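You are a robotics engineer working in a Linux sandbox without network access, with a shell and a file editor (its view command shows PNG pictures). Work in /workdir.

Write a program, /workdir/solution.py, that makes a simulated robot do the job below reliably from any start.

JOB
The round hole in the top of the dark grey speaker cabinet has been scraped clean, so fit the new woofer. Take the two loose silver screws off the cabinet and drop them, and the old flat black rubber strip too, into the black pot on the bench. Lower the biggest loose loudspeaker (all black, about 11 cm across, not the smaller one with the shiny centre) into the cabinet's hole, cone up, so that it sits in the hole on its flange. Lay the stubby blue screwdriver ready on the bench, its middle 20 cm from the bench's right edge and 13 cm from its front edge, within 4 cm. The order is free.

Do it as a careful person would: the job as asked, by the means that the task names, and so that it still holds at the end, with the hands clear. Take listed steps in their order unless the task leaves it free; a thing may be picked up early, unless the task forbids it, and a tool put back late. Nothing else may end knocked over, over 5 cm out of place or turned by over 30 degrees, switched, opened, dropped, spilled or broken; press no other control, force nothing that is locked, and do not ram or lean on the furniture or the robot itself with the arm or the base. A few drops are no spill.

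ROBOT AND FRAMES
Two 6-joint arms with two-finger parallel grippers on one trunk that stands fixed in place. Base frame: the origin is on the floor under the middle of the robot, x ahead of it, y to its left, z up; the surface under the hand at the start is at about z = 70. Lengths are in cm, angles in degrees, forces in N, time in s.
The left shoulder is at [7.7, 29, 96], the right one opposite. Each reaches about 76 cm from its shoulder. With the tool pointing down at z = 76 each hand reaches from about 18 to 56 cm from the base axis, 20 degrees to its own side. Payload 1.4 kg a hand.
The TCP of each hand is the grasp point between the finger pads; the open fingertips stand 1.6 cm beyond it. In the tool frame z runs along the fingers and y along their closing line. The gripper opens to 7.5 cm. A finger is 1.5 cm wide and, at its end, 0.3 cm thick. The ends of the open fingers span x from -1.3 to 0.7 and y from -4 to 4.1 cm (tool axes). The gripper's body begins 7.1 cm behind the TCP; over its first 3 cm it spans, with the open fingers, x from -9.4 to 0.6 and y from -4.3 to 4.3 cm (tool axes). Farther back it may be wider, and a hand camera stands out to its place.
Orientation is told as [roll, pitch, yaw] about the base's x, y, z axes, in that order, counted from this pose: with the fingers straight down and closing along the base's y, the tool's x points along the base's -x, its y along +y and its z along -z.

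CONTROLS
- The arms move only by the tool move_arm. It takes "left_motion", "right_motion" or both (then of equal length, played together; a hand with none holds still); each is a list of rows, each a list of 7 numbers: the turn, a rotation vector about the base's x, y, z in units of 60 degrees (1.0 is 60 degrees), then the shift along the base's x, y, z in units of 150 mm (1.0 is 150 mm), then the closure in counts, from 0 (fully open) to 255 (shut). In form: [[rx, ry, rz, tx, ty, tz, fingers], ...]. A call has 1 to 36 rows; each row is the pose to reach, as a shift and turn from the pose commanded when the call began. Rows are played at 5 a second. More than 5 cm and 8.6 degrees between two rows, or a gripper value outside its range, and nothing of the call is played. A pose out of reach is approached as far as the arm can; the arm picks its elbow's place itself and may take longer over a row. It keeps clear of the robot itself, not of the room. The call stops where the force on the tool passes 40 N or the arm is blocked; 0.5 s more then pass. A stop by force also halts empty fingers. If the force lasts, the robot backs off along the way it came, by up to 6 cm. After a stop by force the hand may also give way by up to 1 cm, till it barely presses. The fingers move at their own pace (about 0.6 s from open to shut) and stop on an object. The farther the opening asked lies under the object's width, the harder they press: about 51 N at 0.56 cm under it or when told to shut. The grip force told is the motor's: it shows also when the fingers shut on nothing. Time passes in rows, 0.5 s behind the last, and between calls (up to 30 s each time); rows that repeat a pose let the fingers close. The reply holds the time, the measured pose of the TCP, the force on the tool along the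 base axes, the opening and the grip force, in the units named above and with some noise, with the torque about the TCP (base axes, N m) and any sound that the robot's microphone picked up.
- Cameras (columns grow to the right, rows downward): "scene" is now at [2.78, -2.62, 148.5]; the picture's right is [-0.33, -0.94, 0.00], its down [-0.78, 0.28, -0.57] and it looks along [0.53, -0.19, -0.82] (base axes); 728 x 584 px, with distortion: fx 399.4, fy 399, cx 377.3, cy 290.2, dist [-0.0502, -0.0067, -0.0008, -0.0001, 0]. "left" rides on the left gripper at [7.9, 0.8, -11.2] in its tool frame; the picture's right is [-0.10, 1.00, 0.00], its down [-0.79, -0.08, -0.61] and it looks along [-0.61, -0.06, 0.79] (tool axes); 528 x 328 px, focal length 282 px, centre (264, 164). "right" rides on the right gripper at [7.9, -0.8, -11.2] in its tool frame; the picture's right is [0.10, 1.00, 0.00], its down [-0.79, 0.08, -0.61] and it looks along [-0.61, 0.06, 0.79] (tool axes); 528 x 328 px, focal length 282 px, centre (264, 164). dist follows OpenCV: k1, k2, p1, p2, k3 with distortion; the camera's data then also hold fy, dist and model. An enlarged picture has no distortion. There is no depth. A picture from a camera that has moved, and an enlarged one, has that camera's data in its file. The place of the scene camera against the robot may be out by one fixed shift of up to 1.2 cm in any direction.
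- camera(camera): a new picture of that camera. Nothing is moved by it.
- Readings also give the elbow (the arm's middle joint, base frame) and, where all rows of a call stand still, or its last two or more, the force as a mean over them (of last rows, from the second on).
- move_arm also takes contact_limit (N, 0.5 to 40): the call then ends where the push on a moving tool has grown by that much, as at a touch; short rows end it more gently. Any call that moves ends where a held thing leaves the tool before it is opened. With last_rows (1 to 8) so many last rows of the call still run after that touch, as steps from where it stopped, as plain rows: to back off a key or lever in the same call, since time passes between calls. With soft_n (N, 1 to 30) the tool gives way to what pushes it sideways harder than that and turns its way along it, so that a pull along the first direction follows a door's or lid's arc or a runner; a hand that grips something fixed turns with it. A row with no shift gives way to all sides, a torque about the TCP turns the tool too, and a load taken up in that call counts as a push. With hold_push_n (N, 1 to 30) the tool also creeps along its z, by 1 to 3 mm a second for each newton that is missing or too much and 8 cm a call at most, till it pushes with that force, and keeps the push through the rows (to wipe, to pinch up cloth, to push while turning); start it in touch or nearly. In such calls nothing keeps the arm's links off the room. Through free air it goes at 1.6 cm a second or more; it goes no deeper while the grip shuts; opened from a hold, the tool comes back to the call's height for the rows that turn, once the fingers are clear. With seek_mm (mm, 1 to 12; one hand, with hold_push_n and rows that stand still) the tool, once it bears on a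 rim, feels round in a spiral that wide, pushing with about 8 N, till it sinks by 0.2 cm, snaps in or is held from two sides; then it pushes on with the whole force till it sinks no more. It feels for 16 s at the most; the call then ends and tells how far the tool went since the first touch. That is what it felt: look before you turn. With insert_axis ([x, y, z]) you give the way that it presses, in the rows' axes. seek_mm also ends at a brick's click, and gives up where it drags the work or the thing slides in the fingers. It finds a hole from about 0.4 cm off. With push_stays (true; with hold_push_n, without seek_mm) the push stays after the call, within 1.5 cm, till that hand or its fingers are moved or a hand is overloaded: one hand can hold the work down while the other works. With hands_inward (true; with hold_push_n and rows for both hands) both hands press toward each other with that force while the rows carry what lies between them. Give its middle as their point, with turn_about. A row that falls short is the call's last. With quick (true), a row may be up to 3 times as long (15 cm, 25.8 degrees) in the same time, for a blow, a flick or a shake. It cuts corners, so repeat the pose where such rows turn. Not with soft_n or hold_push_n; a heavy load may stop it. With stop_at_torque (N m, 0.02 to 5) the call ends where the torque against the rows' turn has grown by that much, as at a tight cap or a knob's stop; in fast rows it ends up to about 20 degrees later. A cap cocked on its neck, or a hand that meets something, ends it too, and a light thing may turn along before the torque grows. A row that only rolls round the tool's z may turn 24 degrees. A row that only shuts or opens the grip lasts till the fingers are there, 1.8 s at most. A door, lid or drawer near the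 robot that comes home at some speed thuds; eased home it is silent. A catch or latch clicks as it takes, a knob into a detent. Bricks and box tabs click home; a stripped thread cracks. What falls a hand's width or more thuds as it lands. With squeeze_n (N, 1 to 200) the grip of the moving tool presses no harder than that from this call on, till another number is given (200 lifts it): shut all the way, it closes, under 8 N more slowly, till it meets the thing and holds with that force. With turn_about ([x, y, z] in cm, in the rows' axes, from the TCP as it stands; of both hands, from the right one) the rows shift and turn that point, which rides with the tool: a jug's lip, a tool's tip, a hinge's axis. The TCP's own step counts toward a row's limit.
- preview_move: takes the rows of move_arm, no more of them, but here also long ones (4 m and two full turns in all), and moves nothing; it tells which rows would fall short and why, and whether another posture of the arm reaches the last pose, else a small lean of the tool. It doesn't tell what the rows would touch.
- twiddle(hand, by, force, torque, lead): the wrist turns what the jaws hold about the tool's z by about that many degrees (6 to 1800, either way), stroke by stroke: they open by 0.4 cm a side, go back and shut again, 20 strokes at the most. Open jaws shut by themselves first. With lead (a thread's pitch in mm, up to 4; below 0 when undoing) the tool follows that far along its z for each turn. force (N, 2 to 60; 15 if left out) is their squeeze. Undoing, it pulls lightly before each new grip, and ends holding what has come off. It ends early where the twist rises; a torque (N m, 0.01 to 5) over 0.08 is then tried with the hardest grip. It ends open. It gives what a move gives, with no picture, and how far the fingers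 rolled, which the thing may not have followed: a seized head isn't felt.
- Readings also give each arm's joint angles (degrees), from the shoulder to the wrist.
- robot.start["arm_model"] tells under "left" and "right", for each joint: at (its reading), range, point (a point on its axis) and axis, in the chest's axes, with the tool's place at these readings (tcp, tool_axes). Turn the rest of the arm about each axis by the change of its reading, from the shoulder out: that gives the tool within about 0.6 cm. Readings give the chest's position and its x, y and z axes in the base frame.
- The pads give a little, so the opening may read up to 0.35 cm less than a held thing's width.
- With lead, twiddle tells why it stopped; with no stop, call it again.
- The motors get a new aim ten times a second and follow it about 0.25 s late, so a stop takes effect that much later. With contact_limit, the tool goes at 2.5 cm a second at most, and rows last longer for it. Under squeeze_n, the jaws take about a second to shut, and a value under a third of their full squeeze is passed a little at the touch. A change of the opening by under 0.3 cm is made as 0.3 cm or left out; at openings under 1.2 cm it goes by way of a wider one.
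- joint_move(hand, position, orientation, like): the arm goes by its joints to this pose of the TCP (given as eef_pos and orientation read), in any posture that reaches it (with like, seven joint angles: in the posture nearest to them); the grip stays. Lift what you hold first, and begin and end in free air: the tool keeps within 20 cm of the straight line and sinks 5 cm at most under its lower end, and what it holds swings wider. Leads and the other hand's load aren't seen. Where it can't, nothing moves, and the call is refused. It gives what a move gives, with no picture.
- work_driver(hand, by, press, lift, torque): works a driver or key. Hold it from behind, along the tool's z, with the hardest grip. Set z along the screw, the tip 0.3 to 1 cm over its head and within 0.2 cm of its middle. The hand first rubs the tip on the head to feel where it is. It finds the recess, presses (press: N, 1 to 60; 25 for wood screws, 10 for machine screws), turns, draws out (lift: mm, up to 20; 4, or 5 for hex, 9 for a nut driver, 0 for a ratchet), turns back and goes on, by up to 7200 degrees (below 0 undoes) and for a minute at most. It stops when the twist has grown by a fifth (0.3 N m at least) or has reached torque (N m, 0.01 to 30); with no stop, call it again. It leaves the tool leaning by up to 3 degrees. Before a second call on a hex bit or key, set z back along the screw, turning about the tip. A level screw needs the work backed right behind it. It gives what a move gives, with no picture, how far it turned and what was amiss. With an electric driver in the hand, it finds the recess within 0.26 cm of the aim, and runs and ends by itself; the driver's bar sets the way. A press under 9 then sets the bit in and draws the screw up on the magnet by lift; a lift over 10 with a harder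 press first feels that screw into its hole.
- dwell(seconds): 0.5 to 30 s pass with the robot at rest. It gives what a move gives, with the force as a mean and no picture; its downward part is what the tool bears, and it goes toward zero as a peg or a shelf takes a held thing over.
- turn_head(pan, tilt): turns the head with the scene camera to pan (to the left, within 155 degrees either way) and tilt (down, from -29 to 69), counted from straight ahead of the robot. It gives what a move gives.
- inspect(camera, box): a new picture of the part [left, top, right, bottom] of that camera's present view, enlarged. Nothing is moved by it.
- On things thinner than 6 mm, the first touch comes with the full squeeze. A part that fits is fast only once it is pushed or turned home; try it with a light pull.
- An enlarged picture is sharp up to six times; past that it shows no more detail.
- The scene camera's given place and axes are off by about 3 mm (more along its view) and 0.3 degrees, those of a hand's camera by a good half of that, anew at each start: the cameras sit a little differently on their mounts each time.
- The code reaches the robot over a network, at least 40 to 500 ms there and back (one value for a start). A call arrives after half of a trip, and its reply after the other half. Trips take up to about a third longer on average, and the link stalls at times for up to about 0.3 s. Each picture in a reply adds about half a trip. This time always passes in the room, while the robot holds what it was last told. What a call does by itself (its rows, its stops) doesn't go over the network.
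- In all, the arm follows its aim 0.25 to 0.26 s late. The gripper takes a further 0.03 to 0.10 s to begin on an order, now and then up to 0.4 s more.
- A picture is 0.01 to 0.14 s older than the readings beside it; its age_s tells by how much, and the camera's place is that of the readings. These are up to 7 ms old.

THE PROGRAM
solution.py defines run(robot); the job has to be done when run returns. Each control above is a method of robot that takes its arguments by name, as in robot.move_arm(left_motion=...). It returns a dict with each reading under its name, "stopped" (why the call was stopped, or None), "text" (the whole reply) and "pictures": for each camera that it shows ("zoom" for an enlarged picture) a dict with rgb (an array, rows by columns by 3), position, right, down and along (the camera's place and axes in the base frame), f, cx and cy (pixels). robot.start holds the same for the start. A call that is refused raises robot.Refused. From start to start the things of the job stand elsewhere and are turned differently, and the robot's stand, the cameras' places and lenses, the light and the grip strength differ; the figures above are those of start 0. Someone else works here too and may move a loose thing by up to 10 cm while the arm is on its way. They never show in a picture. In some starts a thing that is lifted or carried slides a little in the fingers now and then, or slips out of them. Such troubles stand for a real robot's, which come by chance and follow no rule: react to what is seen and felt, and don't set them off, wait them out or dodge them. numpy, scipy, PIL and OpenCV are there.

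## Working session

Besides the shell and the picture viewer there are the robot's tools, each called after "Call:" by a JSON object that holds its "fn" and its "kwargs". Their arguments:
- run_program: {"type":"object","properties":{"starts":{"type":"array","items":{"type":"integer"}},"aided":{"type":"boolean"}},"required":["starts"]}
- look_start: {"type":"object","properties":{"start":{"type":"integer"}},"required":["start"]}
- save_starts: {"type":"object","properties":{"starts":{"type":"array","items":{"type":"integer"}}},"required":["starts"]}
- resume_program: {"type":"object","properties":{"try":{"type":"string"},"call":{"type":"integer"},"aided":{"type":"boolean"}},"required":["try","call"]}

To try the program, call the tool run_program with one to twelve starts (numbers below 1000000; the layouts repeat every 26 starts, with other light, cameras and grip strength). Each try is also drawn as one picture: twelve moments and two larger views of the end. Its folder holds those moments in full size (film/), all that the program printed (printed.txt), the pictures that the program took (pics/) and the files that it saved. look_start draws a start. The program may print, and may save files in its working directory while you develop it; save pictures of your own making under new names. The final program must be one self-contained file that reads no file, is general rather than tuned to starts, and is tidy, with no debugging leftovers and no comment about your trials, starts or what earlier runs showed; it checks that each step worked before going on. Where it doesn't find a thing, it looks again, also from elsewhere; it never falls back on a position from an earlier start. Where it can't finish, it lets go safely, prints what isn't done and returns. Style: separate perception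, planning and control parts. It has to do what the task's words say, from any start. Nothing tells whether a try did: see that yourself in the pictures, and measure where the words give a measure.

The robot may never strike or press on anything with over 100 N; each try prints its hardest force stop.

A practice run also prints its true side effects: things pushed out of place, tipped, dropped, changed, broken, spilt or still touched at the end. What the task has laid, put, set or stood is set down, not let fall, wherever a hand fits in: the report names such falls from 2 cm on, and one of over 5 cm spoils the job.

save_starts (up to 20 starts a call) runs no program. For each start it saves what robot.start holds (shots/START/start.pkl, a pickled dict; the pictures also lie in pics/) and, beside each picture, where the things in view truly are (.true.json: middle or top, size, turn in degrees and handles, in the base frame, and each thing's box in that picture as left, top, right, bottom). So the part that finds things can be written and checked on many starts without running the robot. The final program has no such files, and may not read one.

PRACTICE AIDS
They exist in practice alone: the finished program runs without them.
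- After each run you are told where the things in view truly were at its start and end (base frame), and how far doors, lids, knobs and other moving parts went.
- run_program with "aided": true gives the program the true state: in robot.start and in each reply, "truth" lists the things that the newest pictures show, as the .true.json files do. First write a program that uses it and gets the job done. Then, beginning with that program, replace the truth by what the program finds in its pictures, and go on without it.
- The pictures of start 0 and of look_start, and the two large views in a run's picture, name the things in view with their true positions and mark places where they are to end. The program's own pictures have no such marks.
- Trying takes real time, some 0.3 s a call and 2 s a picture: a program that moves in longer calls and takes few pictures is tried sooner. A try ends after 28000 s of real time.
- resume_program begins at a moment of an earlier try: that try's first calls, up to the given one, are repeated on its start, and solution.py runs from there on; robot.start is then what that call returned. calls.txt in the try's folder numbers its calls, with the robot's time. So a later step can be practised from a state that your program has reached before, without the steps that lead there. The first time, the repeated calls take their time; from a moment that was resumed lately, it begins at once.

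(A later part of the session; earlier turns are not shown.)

```bash
cd /workdir; cat src/6_job.py
```

```text
# --------------------------------------------------------------------------
# The job
# --------------------------------------------------------------------------

SCREW_COUNT = 2
EAR_GRIP, BASKET_GRIP = 0.145, 0.45      # on the woofer's flange, the fingers' gap reads between these
DRIVER_PLACE, DRIVER_TOLERANCE = {"front edge": 13.0, "right edge": 20.0}, 2.0


class Step:
    """A step of the job: a thing is taken and put in its place until a look shows that it is done."""
    name = aim = ""
    attempts = 4
    outline = np.linspace((-4, 0, 0), (4, 0, 0), 5)     # holds whatever is laid on the bench, in its frame

    def __init__(self, worker):
        self.worker, self.rig, self.scene = worker, worker.rig, worker.scene
        self.arm, self.failures = None, 0
        self.origin, self.grip = None, None     # where the thing was taken from, and the tool's pose in its frame

    def finish(self):
        """Tells whether the step is done in the end."""
        try:
            for _ in range(self.attempts):
                if self.done():
                    return True
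                self.attempt()
            return self.done()
        except Failed as trouble:
            print(f"{self.name}: {trouble}")
            return False

    def attempt(self):
        self.arm = None
        try:
            self.act()
        except Failed as trouble:
            if not self.arm:        # no hand can get at it as things stand
                raise
            print(f"{self.name}: {trouble}")
            self.failures += 1
            self.let_go()

    def act(self):
        self.take()
        for _ in range(2):
            try:
                return self.put()
            except Failed as trouble:
                if not self.arm.holding:
                    raise
                print(f"{self.name}: {trouble}")
                self.arm.lift(7)
        return self.put()

    def let_go(self):
        """Leave the hand empty and clear, whatever it was doing."""
        for _ in range(3):
            with suppress(Failed):
                if self.arm and self.arm.holding:
                    self.set_down()
                elif self.arm:
                    self.withdraw()
                return

    def choose(self, options):
        """The best way to take the thing; after repeated failures, one of the next best."""
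        chance, spread = np.random.default_rng(self.failures), 2.0 * (self.failures > 1)
        return cheapest(((cost + spread * chance.random(), way) for cost, way in options), "reach it")

    def close_in(self, gap):
        """Look at the thing with the hand's camera, and return the grasp as that camera sees it."""
        known, pattern = self.scene.poses[self.name], ON_BENCH[self.name]
        self.worker.travel(self.arm, viewing(known.p, (known @ self.grip).R, CLOSE_VIEW))
        for seen in find_on_bench(self.rig.look(self.arm.hand), pattern, known.p, 4.5):
            spin = wrap(seen.yaw - known.yaw, pattern.period)
            if abs(spin) < 25:
                self.origin = Pose.level(seen.p, known.yaw + spin)
                self.arm.open(gap)
                return self.origin @ self.grip
        raise Failed("it is not where it was")

    def withdraw(self):
        self.arm.loosen()
        self.arm.lift(5)

    def space(self):
        return Space(self.arm.hand, self.scene.blocks(), self.arm.gap + 2, ("bench", self.name))

    def resting_options(self):
        return [(cost + length(spot - self.origin.p) / 20, pose) for spot in self.scene.free_spots()
                for cost, pose in laying_options(self.space(), self.origin, self.grip, spot)]

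    def set_down(self):
        self.lay(cheapest(self.resting_options(), "set it down"))

    def lay(self, pose):
        arm = self.arm
        space = replace(self.space(), load=((self.grip.inverse().apply(self.outline), 2.0),))
        arm.follow(space.low_route(arm.pose, (pose @ self.grip).shifted(3.5 * UP)), 0.6)
        arm.move((pose @ self.grip).shifted(2 * UP), 0.3)
        arm.touch()
        arm.open(arm.gap + 2)
        self.scene.poses[self.name] = pose
        arm.shift(7 * UP, 0.3)


class IntoPot(Step):
    """Something is dropped into the pot. It counts once the fingers have let it go inside the rim."""
    dropped = 0
    drop_lean, drop_point = 30, FINGERTIP
    pot_lost = False

    def pinch_up(self, places):
        """Take a thin thing off the bench, at one of the places along it, with the fingertips on the wood."""
        hand, self.grip = self.choose(pinching_options(self.scene, self.scene.poses[self.name], places))
        arm = self.arm = self.worker.ready(hand)
        arm.move(self.close_in(PINCH_GAP).shifted(2 * UP), 0.3)
        arm.grip_on_ground(1.8, GENTLE_SQUEEZE)
        arm.lift(6)

    def put(self):
        arm = self.arm
        if self.pot_lost:
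            self.worker.survey("pot")
        pot = self.scene.poses["pot"]
        axes = cheapest(drop_options(self.scene, arm.hand, self.drop_lean), "reach the pot")
        self.worker.travel(arm, over_pot(pot, axes))
        for height in (3, -2):
            pot = fit_ring(self.rig.look(arm.hand), pot, POT_RING, reach=4.5)
            self.pot_lost = not pot
            if self.pot_lost:
                raise Failed("the pot is not where it was")
            pot = arm.level(pot, pot.yaw)
            arm.move(tool_at(pot.p + height * UP, axes, self.drop_point), 0.6, tries=1)
        arm.open(arm.gap + 1.5)
        self.dropped += 1
        arm.shift(9 * UP)


class Screws(IntoPot):
    name, aim, attempts = "screw", "both screws in the pot", 7
    loose = ()

    def done(self):
        self.worker.survey("pot", *{"cabinet"} - set(self.scene.poses))
        cabinet = self.scene.poses["cabinet"]
        view = self.worker.inspect(cabinet.p, 13)
        self.loose = [screw for screw in screws_on_cabinet(view, cabinet, SHINING_SCREW) if screw.upright]
        if self.dropped >= SCREW_COUNT:
            return not self.loose
        self.loose = self.loose or screws_on_cabinet(view, cabinet, SCREW_ON_PANEL)
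        if not self.loose:
            self.worker.survey(self.name)
        return False

    def take(self):
        if self.loose:
            self.take_from_cabinet()
        else:
            self.pinch_up((0,))

    def take_from_cabinet(self):
        cabinet, screw = self.scene.poses["cabinet"], self.loose[0]
        hand, axes = self.choose(screw_options(self.scene, cabinet, self.loose, SIDE))
        arm = self.arm = self.worker.ready(hand, SCREW_GAP)
        self.worker.travel(arm, plan_overlook(self.scene, hand, cabinet.apply(screw.head / 2), bearing(axes[:, 2]), 28))
        seen = fit_ring(self.rig.look_closely(hand, cabinet.p, 9), cabinet, HOLE_RING, reach=4.5)
        if not seen:
            raise Failed("the cabinet is not where it was")
        cabinet = arm.level(seen, seen.yaw)
        _, axes = self.choose(screw_options(self.scene, cabinet, self.loose, [hand]))
        head = self.sight(cabinet, screw.head, axes) if screw.upright else None
        if head is None:
            slide = 0.8 * at_height(axes[:, 2], 0)      # leaning fingers slide on by this much as they touch
            arm.move(screw_grasp(cabinet.apply(screw.lying.p), axes, SCREW_RADIUS).shifted(1.3 * UP - slide), 0.2)
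            arm.touch()
        else:
            arm.move(screw_grasp(head, axes, HEAD_DEPTH).shifted(2 * UP), 0.2)
            arm.move(screw_grasp(head, axes, HEAD_DEPTH), 0.25, pace=0.15, tries=2)
        arm.grip(1.6)
        self.origin, self.grip = Pose.level(at_height(arm.pose.p, BENCH_Z)), tool_at(UP, axes, FINGER_CORNER)
        arm.lift(5)
        arm.shift(-10 * heading(self.scene.bench.yaw), 0.6)     # away from the hole

    def sight(self, cabinet, place, axes):
        """Where the head of a screw is that should stand at a place in the cabinet's frame, or None."""
        self.arm.move(screw_view(self.arm.hand, cabinet.apply(place), axes), 0.6)
        seen = fit_ring(self.rig.look(self.arm.hand), cabinet, HOLE_RING)
        if seen and length(seen.p - cabinet.p) < 1:
            cabinet = seen
        view = self.rig.look_closely(self.arm.hand, cabinet.apply(place), 3)
        head = sight_screw(view, cabinet.apply(place), 1.5)
        if head is None:
            return None
        cabinet = cabinet @ Pose.level((0, 0, 0), bearing(cabinet.local(head)) - bearing(place))
        return view.origin + unit(head - view.origin) * length(cabinet.apply(place) - view.origin)


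class Strip(IntoPot):
    name, aim = "strip", "the rubber strip in the pot"

    def done(self):
        return self.name not in self.worker.survey("pot", *([] if self.dropped else [self.name]))

    def take(self):
        self.pinch_up((-2, 0, 2))
        self.drop_lean = np.clip(40 - np.degrees(np.arcsin(self.grip.R[2, 0])), 30, 50)     # to go in end first
        self.drop_point = (FINGERTIP + self.grip.inverse().p) / 2


class Woofer(Step):
    name, aim, attempts = "woofer", "the woofer in the cabinet's hole", 5
    skew = roll = azimuth = 0       # of the hand that holds it
    lifted = askew = False

    def done(self):
        if self.lifted:
            self.worker.park()
            cabinet = self.scene.poses["cabinet"]
            view = self.worker.inspect(cabinet.p, 11)
            seen = fit_woofer(view, spun(cabinet.shifted(0.3 * UP), 45), 4)
            if seen and length(seen.p - cabinet.p) < 1.5 and seen.tilt < 5:
                return True
            self.askew = hole_filling(view, cabinet) > 0.3 and not self.askew
        if not self.askew:
            self.worker.survey("cabinet", self.name)
        return False

    def act(self):
        if self.askew:
            self.nudge()
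        else:
            super().act()

    def take(self):
        woofer = self.origin = self.scene.poses[self.name]
        hand, self.grip, self.skew, self.roll, lift = self.choose(woofer_options(self.scene, woofer))
        arm = self.arm = self.worker.ready(hand)
        self.worker.travel(arm, woofer_view(woofer, woofer @ self.grip))
        seen = seek_woofer(self.rig.look_closely(hand, woofer.p, 11), woofer)
        if not seen:
            raise Failed("it is not where it was")
        grasp = arm.level(seen, woofer.yaw) @ self.grip
        arm.open(WOOFER_GAP)
        self.worker.travel(arm, backed_off(grasp, 3), 0.6)
        arm.settle(backed_off(grasp, 3), 0.3)
        arm.move(grasp, 0.3, pace=0.2, tries=2)
        self.pinch()
        del self.scene.poses[self.name]
        self.lifted = True
        arm.shift(13 * lift, 0.3)

    def pinch(self):
        """Shut the fingers on the flange at an ear, going along as that tips the woofer.

        Their gap tells where they are: too far in, on the basket, or too far out, on the thin ear alone.
        """
        arm = self.arm
        ahead = heading(bearing(arm.pose.R[:, 2]))
        arm.open(1.4)
        arm.grip(WOOFER_GAP, shift=tipping(arm.pose))
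        for tried in range(7):
            if arm.gap < BASKET_GRIP and (arm.gap > EAR_GRIP or tried > 3):
                return
            step = 0.4 if arm.gap < BASKET_GRIP else -0.5
            arm.open(arm.gap + 0.6)
            arm.move(arm.pose.shifted(step * ahead), 0.2, tries=2)
            arm.grip(WOOFER_GAP)
        arm.loosen()
        raise Failed("the fingers don't find its flange")

    def sight(self):
        """The woofer's pose in the tool's frame, as the head camera sees it: it may have slid in the fingers."""
        tool, expected = self.arm.pose, woofer_in_hand(self.skew, self.roll)
        view = self.worker.inspect(tool.apply(expected.p), 11)
        for droop, swivel in product((4, 16), (0, -35, 35, -70, 70)):
            priors = [tool @ woofer_in_hand(self.skew + swivel + spin, self.roll, droop + nod)
                      for spin, nod in product(range(-18, 19, 3), (-4, 0, 4))]
            seen = fit_woofer(view, priors, tilt_doubt=2, place_doubt=0.7)
            if seen:
                self.skew += swivel - wrap(seen.yaw - priors[len(priors) // 2].yaw)
                return tool.inverse() @ seen
        return expected

    def hover(self):
        """Bring the woofer over the hole. Returns the tool's axes for seating it, and its pose in the tool's frame."""
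        arm, load = self.arm, woofer_load(self.skew, self.roll)
        seats = seating_options(self.scene, arm.hand, self.skew, self.roll)
        above = cheapest(coming_from(arm.pose, arm.hand, seats), "seat it from this grasp").shifted(HOVER * UP)
        self.azimuth = bearing(above.apply(woofer_in_hand(self.skew, self.roll).p) - above.p)
        self.worker.travel(arm, plan_showing(self.scene, arm.hand, above, load), 0.5, load)
        held = self.sight()
        if length((arm.pose.p - above.p)[:2]) > 6:
            self.worker.travel(arm, above, 0.5, load)
        return above.R, held

    def put(self):
        arm, skew = self.arm, self.skew
        if not any(seating_options(self.scene, arm.hand, skew, self.roll)):
            self.set_down()
            return
        axes, held = self.hover()
        if abs(self.skew - skew) > 15:
            axes, held = self.hover()
        for height, depth in ((10, 4), (6.5, 4), (3.5, 2), (1.2, 0)):   # centre the part that is to pass the rim
            goal = tool_at(self.scene.poses["cabinet"].p + (height - depth) * UP, axes, held.apply(-depth * UP))
            arm.move(goal, 0.4, pace=0.2, tries=1)
            if length(arm.pose.p - goal.p) > 2:
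                raise Failed("it does not go down into the hole")
        self.release()

    def nudge(self):
        """Push the magnet off the rim on the hand's side, where it lands if the woofer tips out of the fingers."""
        hand, (above, outside, inside) = self.choose(nudging_options(self.scene, self.azimuth))
        arm = self.arm = self.worker.ready(hand, 0.0)
        self.worker.travel(arm, above)
        arm.move(outside, 0.4)
        arm.follow([inside], 0.1)
        arm.follow([outside, above], 0.15)

    def release(self):
        """Lower the hand till it bears no weight, and slide the fingers off the ear."""
        arm = self.arm
        arm.shift(-3.2 * UP, 0.15)
        arm.open(1.3)
        back = -unit(at_height(arm.pose.R[:, 2], 0))
        arm.shift(4 * back, 0.08)
        arm.shift(6 * UP + back)

    def withdraw(self):
        self.arm.loosen()
        self.arm.follow([backed_off(self.arm.pose, 3), backed_off(self.arm.pose, 4).shifted(3 * UP)], 0.4)

    def set_down(self):
        """Stand the woofer where it is easy to take to the cabinet."""
        def options():
            for cost, pose in ranked(self.resting_options())[:60:3]:
                ways = woofer_options(self.scene, pose, skews=(-20, 0, 20))
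                yield cost + min((cost for cost, _ in ways), default=2 * SECOND_GRASP), pose

        arm, pose = self.arm, cheapest(options(), "set it down")
        self.worker.travel(arm, (pose @ self.grip).shifted(10 * UP), 0.5, woofer_load(self.skew, self.roll))
        arm.move((pose @ self.grip).shifted(3.5 * UP), 1.0, pace=0.2, tries=1)
        self.scene.poses[self.name] = pose
        self.release()


class Screwdriver(Step):
    name, aim = "screwdriver", "the screwdriver in its place on the bench"
    offset = None       # from where the survey saw the screwdriver to where the hand found it

    def done(self):
        self.worker.survey(*EDGES, self.name)
        return length((self.scene.poses[self.name].p - self.scene.bench.point(DRIVER_PLACE))[:2]) < DRIVER_TOLERANCE

    def take(self):
        driver = self.scene.poses[self.name]
        hand, self.grip = self.choose(screwdriver_options(self.scene, driver, self.scene.bench.point(DRIVER_PLACE)))
        arm = self.arm = self.worker.ready(hand)
        grasp = self.close_in(DRIVER_GAP)
        self.offset = self.origin.p - driver.p
        arm.move(backed_off(grasp, 4), 0.3)
        arm.move(backed_off(grasp, 1), 0.5, pace=0.2, tries=1)
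        arm.grip_on_ground(4.4)
        del self.scene.poses[self.name]
        arm.move(backed_off(grasp, 4), 1.0, tries=2)

    def put(self):
        goal = self.scene.bench.point(DRIVER_PLACE) + self.offset
        self.lay(cheapest(laying_options(self.space(), self.origin, self.grip, goal), "lay it in its place"))


def run(robot):
    worker = Worker(robot)
    steps = [step(worker) for step in (Screws, Strip, Woofer, Screwdriver)]
    for _ in range(3):
        steps = [step for step in steps if not step.finish()]
    with suppress(Failed):
        worker.park()
    for step in steps:
        print("Not done:", step.aim)
```

```bash
cd /workdir; cat src/2_perception.py
```

```text
# --------------------------------------------------------------------------
# Perception: from pictures to poses
# --------------------------------------------------------------------------

LIGHT, COOL, GREEN = range(3)   # channels: log brightness, log blue over red, log green over red


class View:
    """A picture with its camera. Whatever lies behind the given solids is masked out.

    doubts tells by how much things may seem tilted, and too high or low,
    because the camera is not quite where it is said to be.
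    """

    def __init__(self, camera, picture, solids, doubts):
        self.camera = camera
        self.tilt_doubt, self.height_doubt = doubts
        self.origin = np.array(picture["position"], float)
        self.axes = np.array([picture[name] for name in ("right", "down", "along")], float)
        self.focal = np.array([picture["f"], picture.get("fy", picture["f"])])
        self.centre = np.array([picture["cx"], picture["cy"]])
        self.distortion = np.array(picture.get("dist", np.zeros(5)), float)
        self.rgb = np.asarray(picture["rgb"], np.float32)
        self.size = np.array(self.rgb.shape[1::-1])
        self.hidden = np.zeros(self.rgb.shape[:2], np.uint8)
        for points, radius in solids:
            pixels = self.project(points[:, None] + circle(radius, 8) @ self.axes).reshape(-1, 2)
            pixels = pixels[np.isfinite(pixels[:, 0])].clip(-30000, 30000)
            if len(pixels) > 2:
                cv2.fillConvexPoly(self.hidden, cv2.convexHull(pixels.astype(np.int32)), 1)

    def project(self, points):
        """Pixels of points; NaN for those behind the camera."""
        x, y, z = np.moveaxis((np.asarray(points, float) - self.origin) @ self.axes.T, -1, 0)
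        z = np.where(z > 0.5, z, np.nan)
        x, y = x / z, y / z
        k1, k2, p1, p2, k3 = self.distortion
        r2 = np.minimum(x * x + y * y, 2.5)
        radial = 1 + r2 * (k1 + r2 * (k2 + r2 * k3))
        bent = (x * radial + 2 * p1 * x * y + p2 * (r2 + 2 * x * x),
                y * radial + 2 * p2 * x * y + p1 * (r2 + 2 * y * y))
        return np.stack(bent, -1) * self.focal + self.centre

    def onto(self, point, z):
        """Where the line of sight to point is at height z."""
        return self.origin + (point - self.origin) * (z - self.origin[2]) / (point[2] - self.origin[2])

    def scale(self, point):
        """Pixels per cm at point."""
        return self.focal[0] / max((point - self.origin) @ self.axes[2], 1.0)

    def channels(self, blur):
        red, green, blue = np.moveaxis(cv2.GaussianBlur(self.rgb, (0, 0), max(blur, 0.5)) + 6, -1, 0)
        image = np.log(np.dstack([(red + green + blue) / 3, blue / red, green / red]))
        image[self.hidden > 0] = np.nan
        return image

    def plan(self, frame, reach, cell):
        """The channels on a square grid in the xy plane of frame, indexed [x, y], and the grid's points."""
        steps = cell * np.arange(-round(reach / cell), round(reach / cell) + 1)
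        points = frame.apply(np.stack(np.meshgrid(steps, steps, [0.0], indexing="ij"), -1)[:, :, 0])
        return sample(self.channels(0.4 * cell * self.scale(frame.p)), self.project(points)), points


def sample(image, pixels):
    """Values of image at a two-dimensional array of pixels; NaN outside it."""
    pixels = np.nan_to_num(pixels, nan=-9.0).clip(-9, 9999).astype(np.float32)
    return cv2.remap(image, pixels, None, cv2.INTER_LINEAR, borderValue=(np.nan,) * 3)


def camera_shift(view, tool):
    """How far a hand's camera is from its stated place, in its own axes, as the open fingers' outline shows."""
    image, shift = view.channels(0.7), np.zeros(3)
    corners = tool.apply([FINGER_OUTLINE * (1, side, 1) for side in (-1, 1)])
    outline = np.linspace(corners[:, :-1], corners[:, 1:], 10)[1:-1]
    normals = unit(np.gradient(view.project(outline), axis=0)).reshape(-1, 2)[:, ::-1] * (1, -1)
    for step in (0.08, 0.015):
        shifts = shift + step * np.array(list(product(range(-9, 10), range(-9, 10), range(-24, 25))))
        pixels = view.project(outline.reshape(-1, 3) - (shifts @ view.axes)[:, None])
        contrast = length(sample(image, pixels + 1.2 * normals) - sample(image, pixels - 1.2 * normals))
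        shift = shifts[(np.tanh(np.nan_to_num(contrast) / 0.3).mean(1) - 0.02 * length(shifts) ** 2).argmax()]
    return shift


def woody(plan):
    """Which cells of a plan have the colour of the bench's wood."""
    warm = plan[..., COOL] < -0.2
    hue = plan[..., GREEN] - 0.3 * plan[..., COOL]
    usual = hue[warm & (abs(hue) < 0.12)]
    return warm & (abs(hue - (np.median(usual) if usual.size else 0)) < 0.06)


@dataclass(frozen=True)
class Pattern:
    """How a thing looks in a plane, at height z if the plane is level.

    A probe is (channel, contrast, spot, places beside it): the spot differs from
    all those places by the contrast. The look repeats after a turn by period.
    bare is the width of a square about the thing, and its least share of wood.
    """
    z: float
    period: float
    probes: list
    least_score: float = 0.6
    cell: float = 0.25
    bare: tuple = (16, 0.4)


def ring_pattern(z, radius):
    return Pattern(z, 0, [(LIGHT, 0.3, radius * u, [(radius - 0.9) * u, (radius + 0.9) * u])
                          for u in circle(1, 28)[:, :2]]
                   + [(LIGHT, 0.7, radius * u, [0.6 * radius * u]) for u in circle(1, 20)[:, :2]], 0.5)


def screw_pattern(channel, contrast, least_score):
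    """The head at the origin, the shank along x."""
    return Pattern(CABINET_Z + SCREW_RADIUS, 360,
                   [(channel, contrast, (0, y), [(0, -0.58), (0, 0.58), (-0.6, 0)]) for y in (-0.18, 0, 0.18)]
                   + [(channel, 0.7 * contrast, (x, 0), [(x, -0.4), (x, 0.4)]) for x in (0.55, 0.7, 0.85)],
                   least_score, 0.07)


HOLE = ring_pattern(CABINET_Z, HOLE_RING)
POT = ring_pattern(POT_Z, POT_RING)
WOOFER = Pattern(BENCH_Z + WOOFER_HEIGHT, 0,
                 [(COOL, 0.35, r * u, [6.5 * u]) for u in circle(1, 24)[:, :2] for r in (3.0, 5.0)],
                 0.5, 0.4, bare=(16, 0.25))
STRIP = Pattern(BENCH_Z + 0.2, 180,
                [(COOL, 0.35, (x, 0), [(x, -1.2), (x, 1.2)]) for x in np.linspace(-3.2, 3.2, 9)]
                + [(COOL, 0.35, (3.3 * end, 0), [(4.6 * end, 0)]) for end in (-1, 1)])
DRIVER = Pattern(BENCH_Z + DRIVER_RADIUS + 0.3, 360,
                 [(COOL, 0.35, (x, y), [(-2.0, y)]) for x in (-4.1, 0.15) for y in (-0.7, 0, 0.7)]
                 + [(COOL, 0.8, (x, 0), [(x, -2.6), (x, 2.6), (end, 0.8), (end, -0.8)])
                    for x, end in ((-4.1, -5.6), (0.15, 1.8))]
                 + [(COOL, 0.3, (-2.0, y), [(-2.0, 2.4 * y)]) for y in (-1.1, 1.1)]
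                 + [(COOL, 0.2, (x, 0), [(x, -0.9), (x, 0.9)]) for x in (1.8, 2.8, 3.8)])
SHINING_SCREW = screw_pattern(LIGHT, 0.5, 0.55)
SCREW_ON_PANEL = screw_pattern(COOL, -0.15, 0.8)
SCREW_ON_WOOD = Pattern(BENCH_Z + SCREW_RADIUS, 180,
                        [(COOL, 0.35, (x, 0), [(x, -0.5), (x, 0.5), *circle(1.2, 16)[:, :2]]) for x in (-0.5, 0, 0.5)],
                        0.4, 0.1, bare=(4, 0.6))


def match(view, pattern, frame, reach, allowed=None, ground=None, yaws=None):
    """Poses in the xy plane of frame, within reach, at which the pattern shows; best first.

    allowed(plan, points) may rule out places. ground(points) may mark the even
    surface that the thing is on; all else is then painted over in its colour.
    """
    cell = pattern.cell
    margin = 2 + round(max(length(np.array(probe[3])).max() for probe in pattern.probes) / cell)
    plan, points = view.plan(frame, reach + margin * cell, cell)
    if ground:
        plan[~ground(points)] = np.nanmedian(plan[ground(points)], axis=0)
    layers, core = np.moveaxis(plan, -1, 0).copy(), np.s_[margin:-margin, margin:-margin]
    size = len(points) - 2 * margin
    if yaws is None:
        yaws = np.arange(0, pattern.period or 1, 7.5)
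    scores = np.zeros((len(yaws), size, size), np.float32)

    def around(channel, offset):
        i, j = margin + np.rint(offset / cell).astype(int)
        return layers[channel, i:i + size, j:j + size]

    for score, yaw in zip(scores, yaws):
        spin = turn("z", yaw)[:2, :2]
        for channel, contrast, spot, beside in pattern.probes:
            excess = np.min([(around(channel, spin @ spot) - around(channel, spin @ b)) / contrast for b in beside], 0)
            score += np.where(np.isnan(excess), 0.3, np.tanh(1.5 * excess).clip(-0.3))
    scores /= len(pattern.probes)
    if allowed:
        scores *= allowed(plan, points)[core]

    points = points[core]
    while scores.max() > pattern.least_score:
        k, i, j = np.unravel_index(scores.argmax(), scores.shape)
        close = length(points - points[i, j]) < max(0.8 * margin * cell, 1.3)
        turns = wrap(yaws - yaws[k], pattern.period or 360)
        weight = (scores[:, close] - scores[k, i, j] + 0.08).clip(0) * (abs(turns) < 30)[:, None]
        weight /= weight.sum()
        yield Pose(weight.sum(0) @ points[close], frame.R @ turn("z", yaws[k] + weight.sum(1) @ turns))
        scores[:, close] = 0


def find_on_bench(view, pattern, near, reach, area=None):
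    """Level poses at which the pattern shows with bare wood about it; best first."""
    def allowed(plan, points):
        width, share = pattern.bare
        wood, seen = (ndimage.uniform_filter(cells.astype(float), round(width / pattern.cell))
                      for cells in (woody(plan), np.isfinite(plan[..., LIGHT])))
        return (wood > share * seen) & (area(points) if area else True)

    return match(view, pattern, Pose.level(at_height(near, pattern.z)), reach, allowed)


@dataclass
class Bench:
    """The direction from the bench's front to its back, and a point on each edge seen so far."""
    yaw: float = 0.0
    edges: dict = field(default_factory=dict)

    def inward(self, edge):
        return heading(self.yaw + EDGES[edge])

    def holds(self, points, margin):
        return np.all([(points - point) @ self.inward(edge) > margin for edge, point in self.edges.items()], axis=0)

    def point(self, distances):
        """The point at the given distances from the edges."""
        return BENCH_Z * UP + sum((self.edges[edge] @ self.inward(edge) + distance) * self.inward(edge)
                                  for edge, distance in distances.items())


def bench_yaw(view, near):
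    """The direction from the robot across the bench, square to the wood's grain."""
    plan, _ = view.plan(Pose.level(at_height(near, BENCH_Z)), 22, 0.2)
    bare = ndimage.binary_erosion(ndimage.median_filter(woody(plan), 5), iterations=5)
    slope_x, slope_y = np.gradient(plan[..., LIGHT])
    slopes = np.nan_to_num(slope_x + 1j * slope_y)[bare]
    return float(np.degrees(np.angle(np.sum(slopes ** 2 / (abs(slopes) + 0.01)))) / 2)


def find_edge(view, near, inward, reach):
    """A pose on the straight line where the wood's warm colour ends, x pointing onto the wood; or None."""
    best, best_support, cell = None, 9.0, 0.25
    for yaw in bearing(inward) + np.arange(-6, 6.1, 0.75):
        plan, points = view.plan(Pose.level(at_height(near, BENCH_Z), yaw), reach, cell)
        band = cv2.blur(np.nan_to_num(plan), (7, 3))
        unseen = ndimage.maximum_filter(np.isnan(plan[..., COOL]), (17, 7))
        wood = np.roll(ndimage.uniform_filter(woody(plan).astype(float), (12, 7)), -8, 0) > 0.7
        sharp, lasting = (np.roll(band, cells, 0) - np.roll(band, -cells, 0) for cells in (2, 7))
        step = np.minimum(sharp[..., COOL] + 0.15 * abs(sharp[..., LIGHT]), 2 * lasting[..., COOL])
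        votes = (1.7 * np.tanh(step / 0.15).clip(0) - 0.7) * (wood & ~unseen)
        row = 15 + votes[15:-15].sum(1).argmax()
        if votes[row].sum() * cell > best_support:
            best_support = votes[row].sum() * cell
            best = Pose.level(np.average(points[row], 0, votes[row].clip(0)), yaw)
    return best


def fit_pose(prior, errors, doubts, guess):
    """The pose that makes errors(pose) small, ignoring stray ones; doubts is how large its step from prior may be."""
    result = least_squares(lambda step: np.r_[errors(prior.moved(step)), step / doubts],
                           prior.step_to(guess), loss="soft_l1", x_scale=[5, 5, 5, 1, 1, 1], max_nfev=40)
    return prior.moved(result.x)


def fit_ring(view, prior, radius, reach=1.4):
    """The pose of a pale ring that shows within reach of prior, or None."""
    scale, outward = view.scale(prior.p), circle(1, 60)
    flattening = max(abs(unit(view.origin - prior.p) @ prior.R[:, 2]), 0.15)
    light = view.channels(0.1 * scale * flattening)[..., LIGHT].copy()

    shifts = np.array(list(product(np.arange(-reach, reach, 0.16), np.arange(-reach, reach, 0.16 * flattening))))
    pose, most = None, 0
    for tilt in view.tilt_doubt * np.arange(-2, 3):
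        tilted = prior.moved(np.r_[tilt * unit(np.cross(UP, view.origin - prior.p)), 0, 0, 0])
        inner, middle, outer = (sample(light, view.project(tilted.apply(r * outward)) + scale * shifts[:, None])
                                for r in (radius - 0.8, radius, radius + 0.8))
        support = np.nan_to_num(np.tanh((middle - np.maximum(inner, outer)) / 0.3)).clip(0).sum(1)
        if support.max() >= most:
            pose, most = tilted.shifted(shifts[support.argmax()] @ view.axes[:2]), support.max()

    for window in (1.0, 0.6, 0.4):
        offsets = np.arange(-window - 0.5, window + 0.51, 0.05)
        pixels = view.project(pose.apply(outward[:, None] * (radius + offsets)[:, None]))
        across = sample(light, pixels)
        ridge = np.nan_to_num(across[:, 10:-10] - np.maximum(across[:, :-20], across[:, 20:]))
        seen = ridge.max(1) > 0.12
        if seen.sum() < 22:
            return None
        weight = (ridge - 0.5 * ridge.max(1, keepdims=True)).clip(0)[seen]
        found = (np.nan_to_num(pixels[seen, 10:-10]) * weight[..., None]).sum(1) / weight.sum(1, keepdims=True)
        ring = view.project(pose.apply(radius * outward))
        normals = unit(np.roll(ring, 1, 0) - np.roll(ring, -1, 0))[seen, ::-1] * (1, -1)

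        def errors(trial):
            misses = view.project(trial.apply(radius * outward[seen])) - found
            return np.nan_to_num((misses * normals).sum(1) / max(0.07 * scale, 0.55), nan=9.0)

        pose = fit_pose(prior, errors, (view.tilt_doubt, view.tilt_doubt, 0.01, 5, 5, view.height_doubt), pose)
    return pose if (abs(errors(pose)) < 1.3).sum() >= max(22, 0.7 * seen.sum()) else None


def find_ring(view, pattern, radius, near, reach):
    """The pose of a pale ring within reach of the pose near, turned like it; or None."""
    for rise in (0, -view.height_doubt, view.height_doubt):
        for rough in match(view, pattern, Pose.level(at_height(near.p, pattern.z + rise), near.yaw), reach):
            pose = fit_ring(view, rough, radius)
            if pose and pose.tilt < 12 and abs(pose.p[2] - pattern.z) < 3.5:
                return pose
    return None


def cabinet_yaw(view, hole):
    """The turn about the hole at which the cabinet's outline and dark feet fit best."""
    image = view.channels(0.07 * view.scale(hole))
    outline = [((x, side * CABINET_HALF_WIDTH, 0.2), (0, side, 0))
               for x in np.linspace(-4, 8.5, 12) for side in (-1, 1)]
    outline += [((x, y, 0.2), (np.sign(x), 0, 0)) for x in CABINET_X for y in np.linspace(-4.5, 4.5, 12)]
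    edge, outward = np.moveaxis(np.array(outline, float), 1, 0)
    feet = np.array([[(x, y, 0.3) for x, y in CABINET_FEET]])
    panel = np.nanmedian(sample(image, view.project(hole + circle(6.8, 40)[None]))[..., LIGHT])

    def score(yaw):
        pose = Pose.level(hole, yaw)
        inside, outside = sample(image, view.project(pose.apply([edge - 0.3 * outward, edge + 0.3 * outward])))
        darkness = panel - sample(image, view.project(pose.apply(feet)))[..., LIGHT]
        return (np.nan_to_num(np.tanh(length(inside - outside) / 0.4)).mean()
                + 0.5 * np.nan_to_num(np.tanh(darkness / 0.4)).mean())

    return max(np.arange(0, 360, 1.5), key=score)


def ring_kernel(inner, outer, cell):
    steps = cell * np.arange(-round(outer / cell), round(outer / cell) + 1)
    radii = np.hypot(*np.meshgrid(steps, steps))
    kernel = ((inner <= radii) & (radii <= outer)).astype(np.float32)
    return kernel / kernel.sum()


def eyelet_spots(view, plane, grey):
    """Places and strengths of the small pale rings on an even, grey ground in a plane."""
    cell = 0.05
    plan, points = view.plan(plane, 10, cell)
    plan = np.nan_to_num(plan - grey, nan=2.0)
    ring, ground = ring_kernel(0.12, 0.26, cell), ring_kernel(0.34, 0.48, cell)
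    around = cv2.filter2D(plan, -1, ground)
    uneven = cv2.filter2D(plan[..., LIGHT] ** 2, -1, ground) - around[..., LIGHT] ** 2
    paler = np.tanh(cv2.morphologyEx(plan[..., LIGHT], cv2.MORPH_TOPHAT, np.ones((13, 13), np.uint8)) / 0.35)
    shape = cv2.filter2D(paler, -1, ring) - cv2.filter2D(paler, -1, ground)
    strength = (shape - 0.5 * np.sqrt(uneven.clip(0)) - length(around[..., COOL:])
                - (abs(around[..., LIGHT]) - 0.5).clip(0))
    peaks = (shape == cv2.dilate(shape, np.ones((11, 11), np.uint8))) & (strength > 0.1)
    slopes = np.stack(np.gradient(shape), -1)[peaks]
    bends = np.stack([ndimage.correlate1d(shape, (-1, 2, -1), axis) for axis in (0, 1)], -1)[peaks]
    return points[peaks] + cell * slopes / (bends + 1e-6) @ plane.R[:, :2].T, strength[peaks]


def fit_woofer(view, priors, tilt_doubt, place_doubt=3.0):
    """The woofer's pose near one of the priors, from the silver eyelets in at least three of its ears; or None."""
    doubts = np.array([tilt_doubt, tilt_doubt, 30, place_doubt, place_doubt, view.height_doubt])
    middle, eyelets = priors[len(priors) // 2], circle(EYELET_RADIUS, 4)
    scale = view.scale(middle.p)
    image = view.channels(0.1 * scale)

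    def colours(pose, radii):
        values = sample(image, view.project(pose.apply([circle(radius, 36) for radius in radii]))).reshape(-1, 3)
        return values[np.isfinite(values[:, LIGHT])]

    cone = colours(middle, (2.0, 3.0, 4.0))
    if len(cone) < 30:
        return None
    grey = np.median(cone, axis=0)
    spots, strengths = eyelet_spots(view, middle, grey)
    spots, pairings = view.project(spots), {}
    for prior in priors:
        gaps = spots[:, None] - np.nan_to_num(view.project(prior.apply(eyelets)), nan=-999.0)
        for shift in gaps[length(gaps) < 3.2 * scale]:
            merit = strengths[:, None] * (1 - (length(gaps - shift) / (0.9 * scale)) ** 2).clip(0)
            chosen = tuple(np.where(merit.max(0) > 0, merit.argmax(0), -1))
            if chosen.count(-1) <= 1 and merit.max(0).sum() > pairings.get(chosen, (0,))[0]:
                pairings[chosen] = merit.max(0).sum(), prior

    best, best_merit = None, 0.4
    for chosen, (_, prior) in pairings.items():
        used = np.array(chosen) >= 0
        found = np.array(chosen)[used]

        def errors(trial):
            misses = view.project(trial.apply(eyelets[used])) - spots[found]
            return np.nan_to_num(misses, nan=999.0).ravel() / (0.025 * scale)

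        pose = fit_pose(prior, errors, doubts, prior)
        strain = np.sum(np.r_[errors(pose) / 3, prior.step_to(pose) / doubts] ** 2)
        rim = length((colours(pose, (4.4, 5.3)) - grey) * (0.2, 1, 1))
        merit = strengths[found].sum() - 0.02 * strain - 2 * np.mean(rim > 0.2)
        if merit > best_merit:
            best, best_merit = pose, merit
    return best


def hole_filling(view, cabinet):
    """The share of the cabinet's hole in which something grey shows in place of the dark inside."""
    plan, points = view.plan(cabinet, 7.5, 0.25)
    radii = length(points - cabinet.p)
    light, cool, _ = (plan[radii < 4.3] - np.nanmedian(plan[(6.5 < radii) & (radii < 7.5)], axis=0)).T
    return np.mean((light > -0.9) & (cool > -0.3))


def spun(pose, reach):
    """The pose in steps of a turn about its z, by up to reach either way."""
    return [pose @ Pose.level((0, 0, 0), spin) for spin in range(-reach, reach + 1, 3)]


def seek_woofer(view, prior):
    """The woofer's pose where prior may be several cm out, or None."""
    fits = (fit_woofer(view, spun(prior.shifted(shift @ view.axes), 12), view.tilt_doubt)
            for shift in (np.zeros(3), *circle(3, 6)))
    return next(filter(None, fits), None)


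def confirm(view, pattern, near):
    """The pose of a thing on the bench if it shows clearly in a close view, else None."""
    if pattern is not WOOFER:
        return next(find_on_bench(view, replace(pattern, least_score=0.8), near, 4), None)
    rough = next(find_on_bench(view, pattern, near, 4), None)
    pose = rough and fit_woofer(view, spun(rough, 45), view.tilt_doubt)
    return pose if pose and pose.tilt < 12 and length(pose.p - rough.p) < 4 else None


@dataclass(frozen=True, eq=False)
class Screw:
    """A screw, in the cabinet's frame. Standing on its tip, it looks as if it lay with its tip toward the camera."""
    lying: Pose         # its middle if it lies, with x along it
    head: np.ndarray    # its head if it stands
    upright: bool


def screws_on_cabinet(view, cabinet, pattern):
    """The screws on the cabinet's top panel that show as the pattern; best first."""
    middle = cabinet @ Pose.level((np.mean(CABINET_X), 0, SCREW_RADIUS))
    feet = [view.onto(cabinet.apply((*foot, z)), middle.p[2]) for foot in CABINET_FEET for z in (0, 1, FOOT_HEIGHT)]

    def bare_panel(points):
        x, y, _ = np.moveaxis(cabinet.local(points), -1, 0)
        return ((CABINET_X[0] + 1 < x) & (x < CABINET_X[1] - 1) & (abs(y) < CABINET_HALF_WIDTH - 1)
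                & (np.hypot(x, y) > HOLE_RING + 0.5) & (np.hypot(abs(x) - PILOT_HOLES, abs(y) - PILOT_HOLES) > 0.45)
                & np.all([length(points - foot) > FOOT_RADIUS + 0.1 for foot in feet], axis=0))

    def silvery(plan, _):
        light, cool, _ = np.moveaxis(plan - np.nanmedian(plan, axis=(0, 1)), -1, 0)
        pale = cv2.blur(light, (5, 5)) > 0.35
        glinting = (cv2.blur(abs(light), (7, 7)) > 0.2) & (ndimage.maximum_filter(light, 13) > 0.3)
        return (pale if pattern is SHINING_SCREW else glinting) & (ndimage.minimum_filter(cool, 5) > -0.4)

    return [Screw(lying=cabinet.inverse() @ pose @ Pose.level((0.3, 0, 0)),
                  head=cabinet.local(view.onto(pose.p, cabinet.p[2] + SCREW_HEAD)),
                  upright=abs(wrap(pose.yaw - bearing(view.origin - pose.p))) < 12)
            for pose in match(view, pattern, middle, 10.5, silvery, bare_panel)]


def sight_screw(view, head, reach):
    """Where an upright screw's head is, seen from the side, if it is as far away as head; or None."""
    sight = unit(at_height(view.origin - head, 0))
    facing = Pose(head, np.c_[-UP, np.cross(UP, sight), sight])
    pose = next(match(view, SHINING_SCREW, facing, reach, yaws=np.array([-6.0, 0.0, 6.0])), None)
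    return pose and pose.p
```

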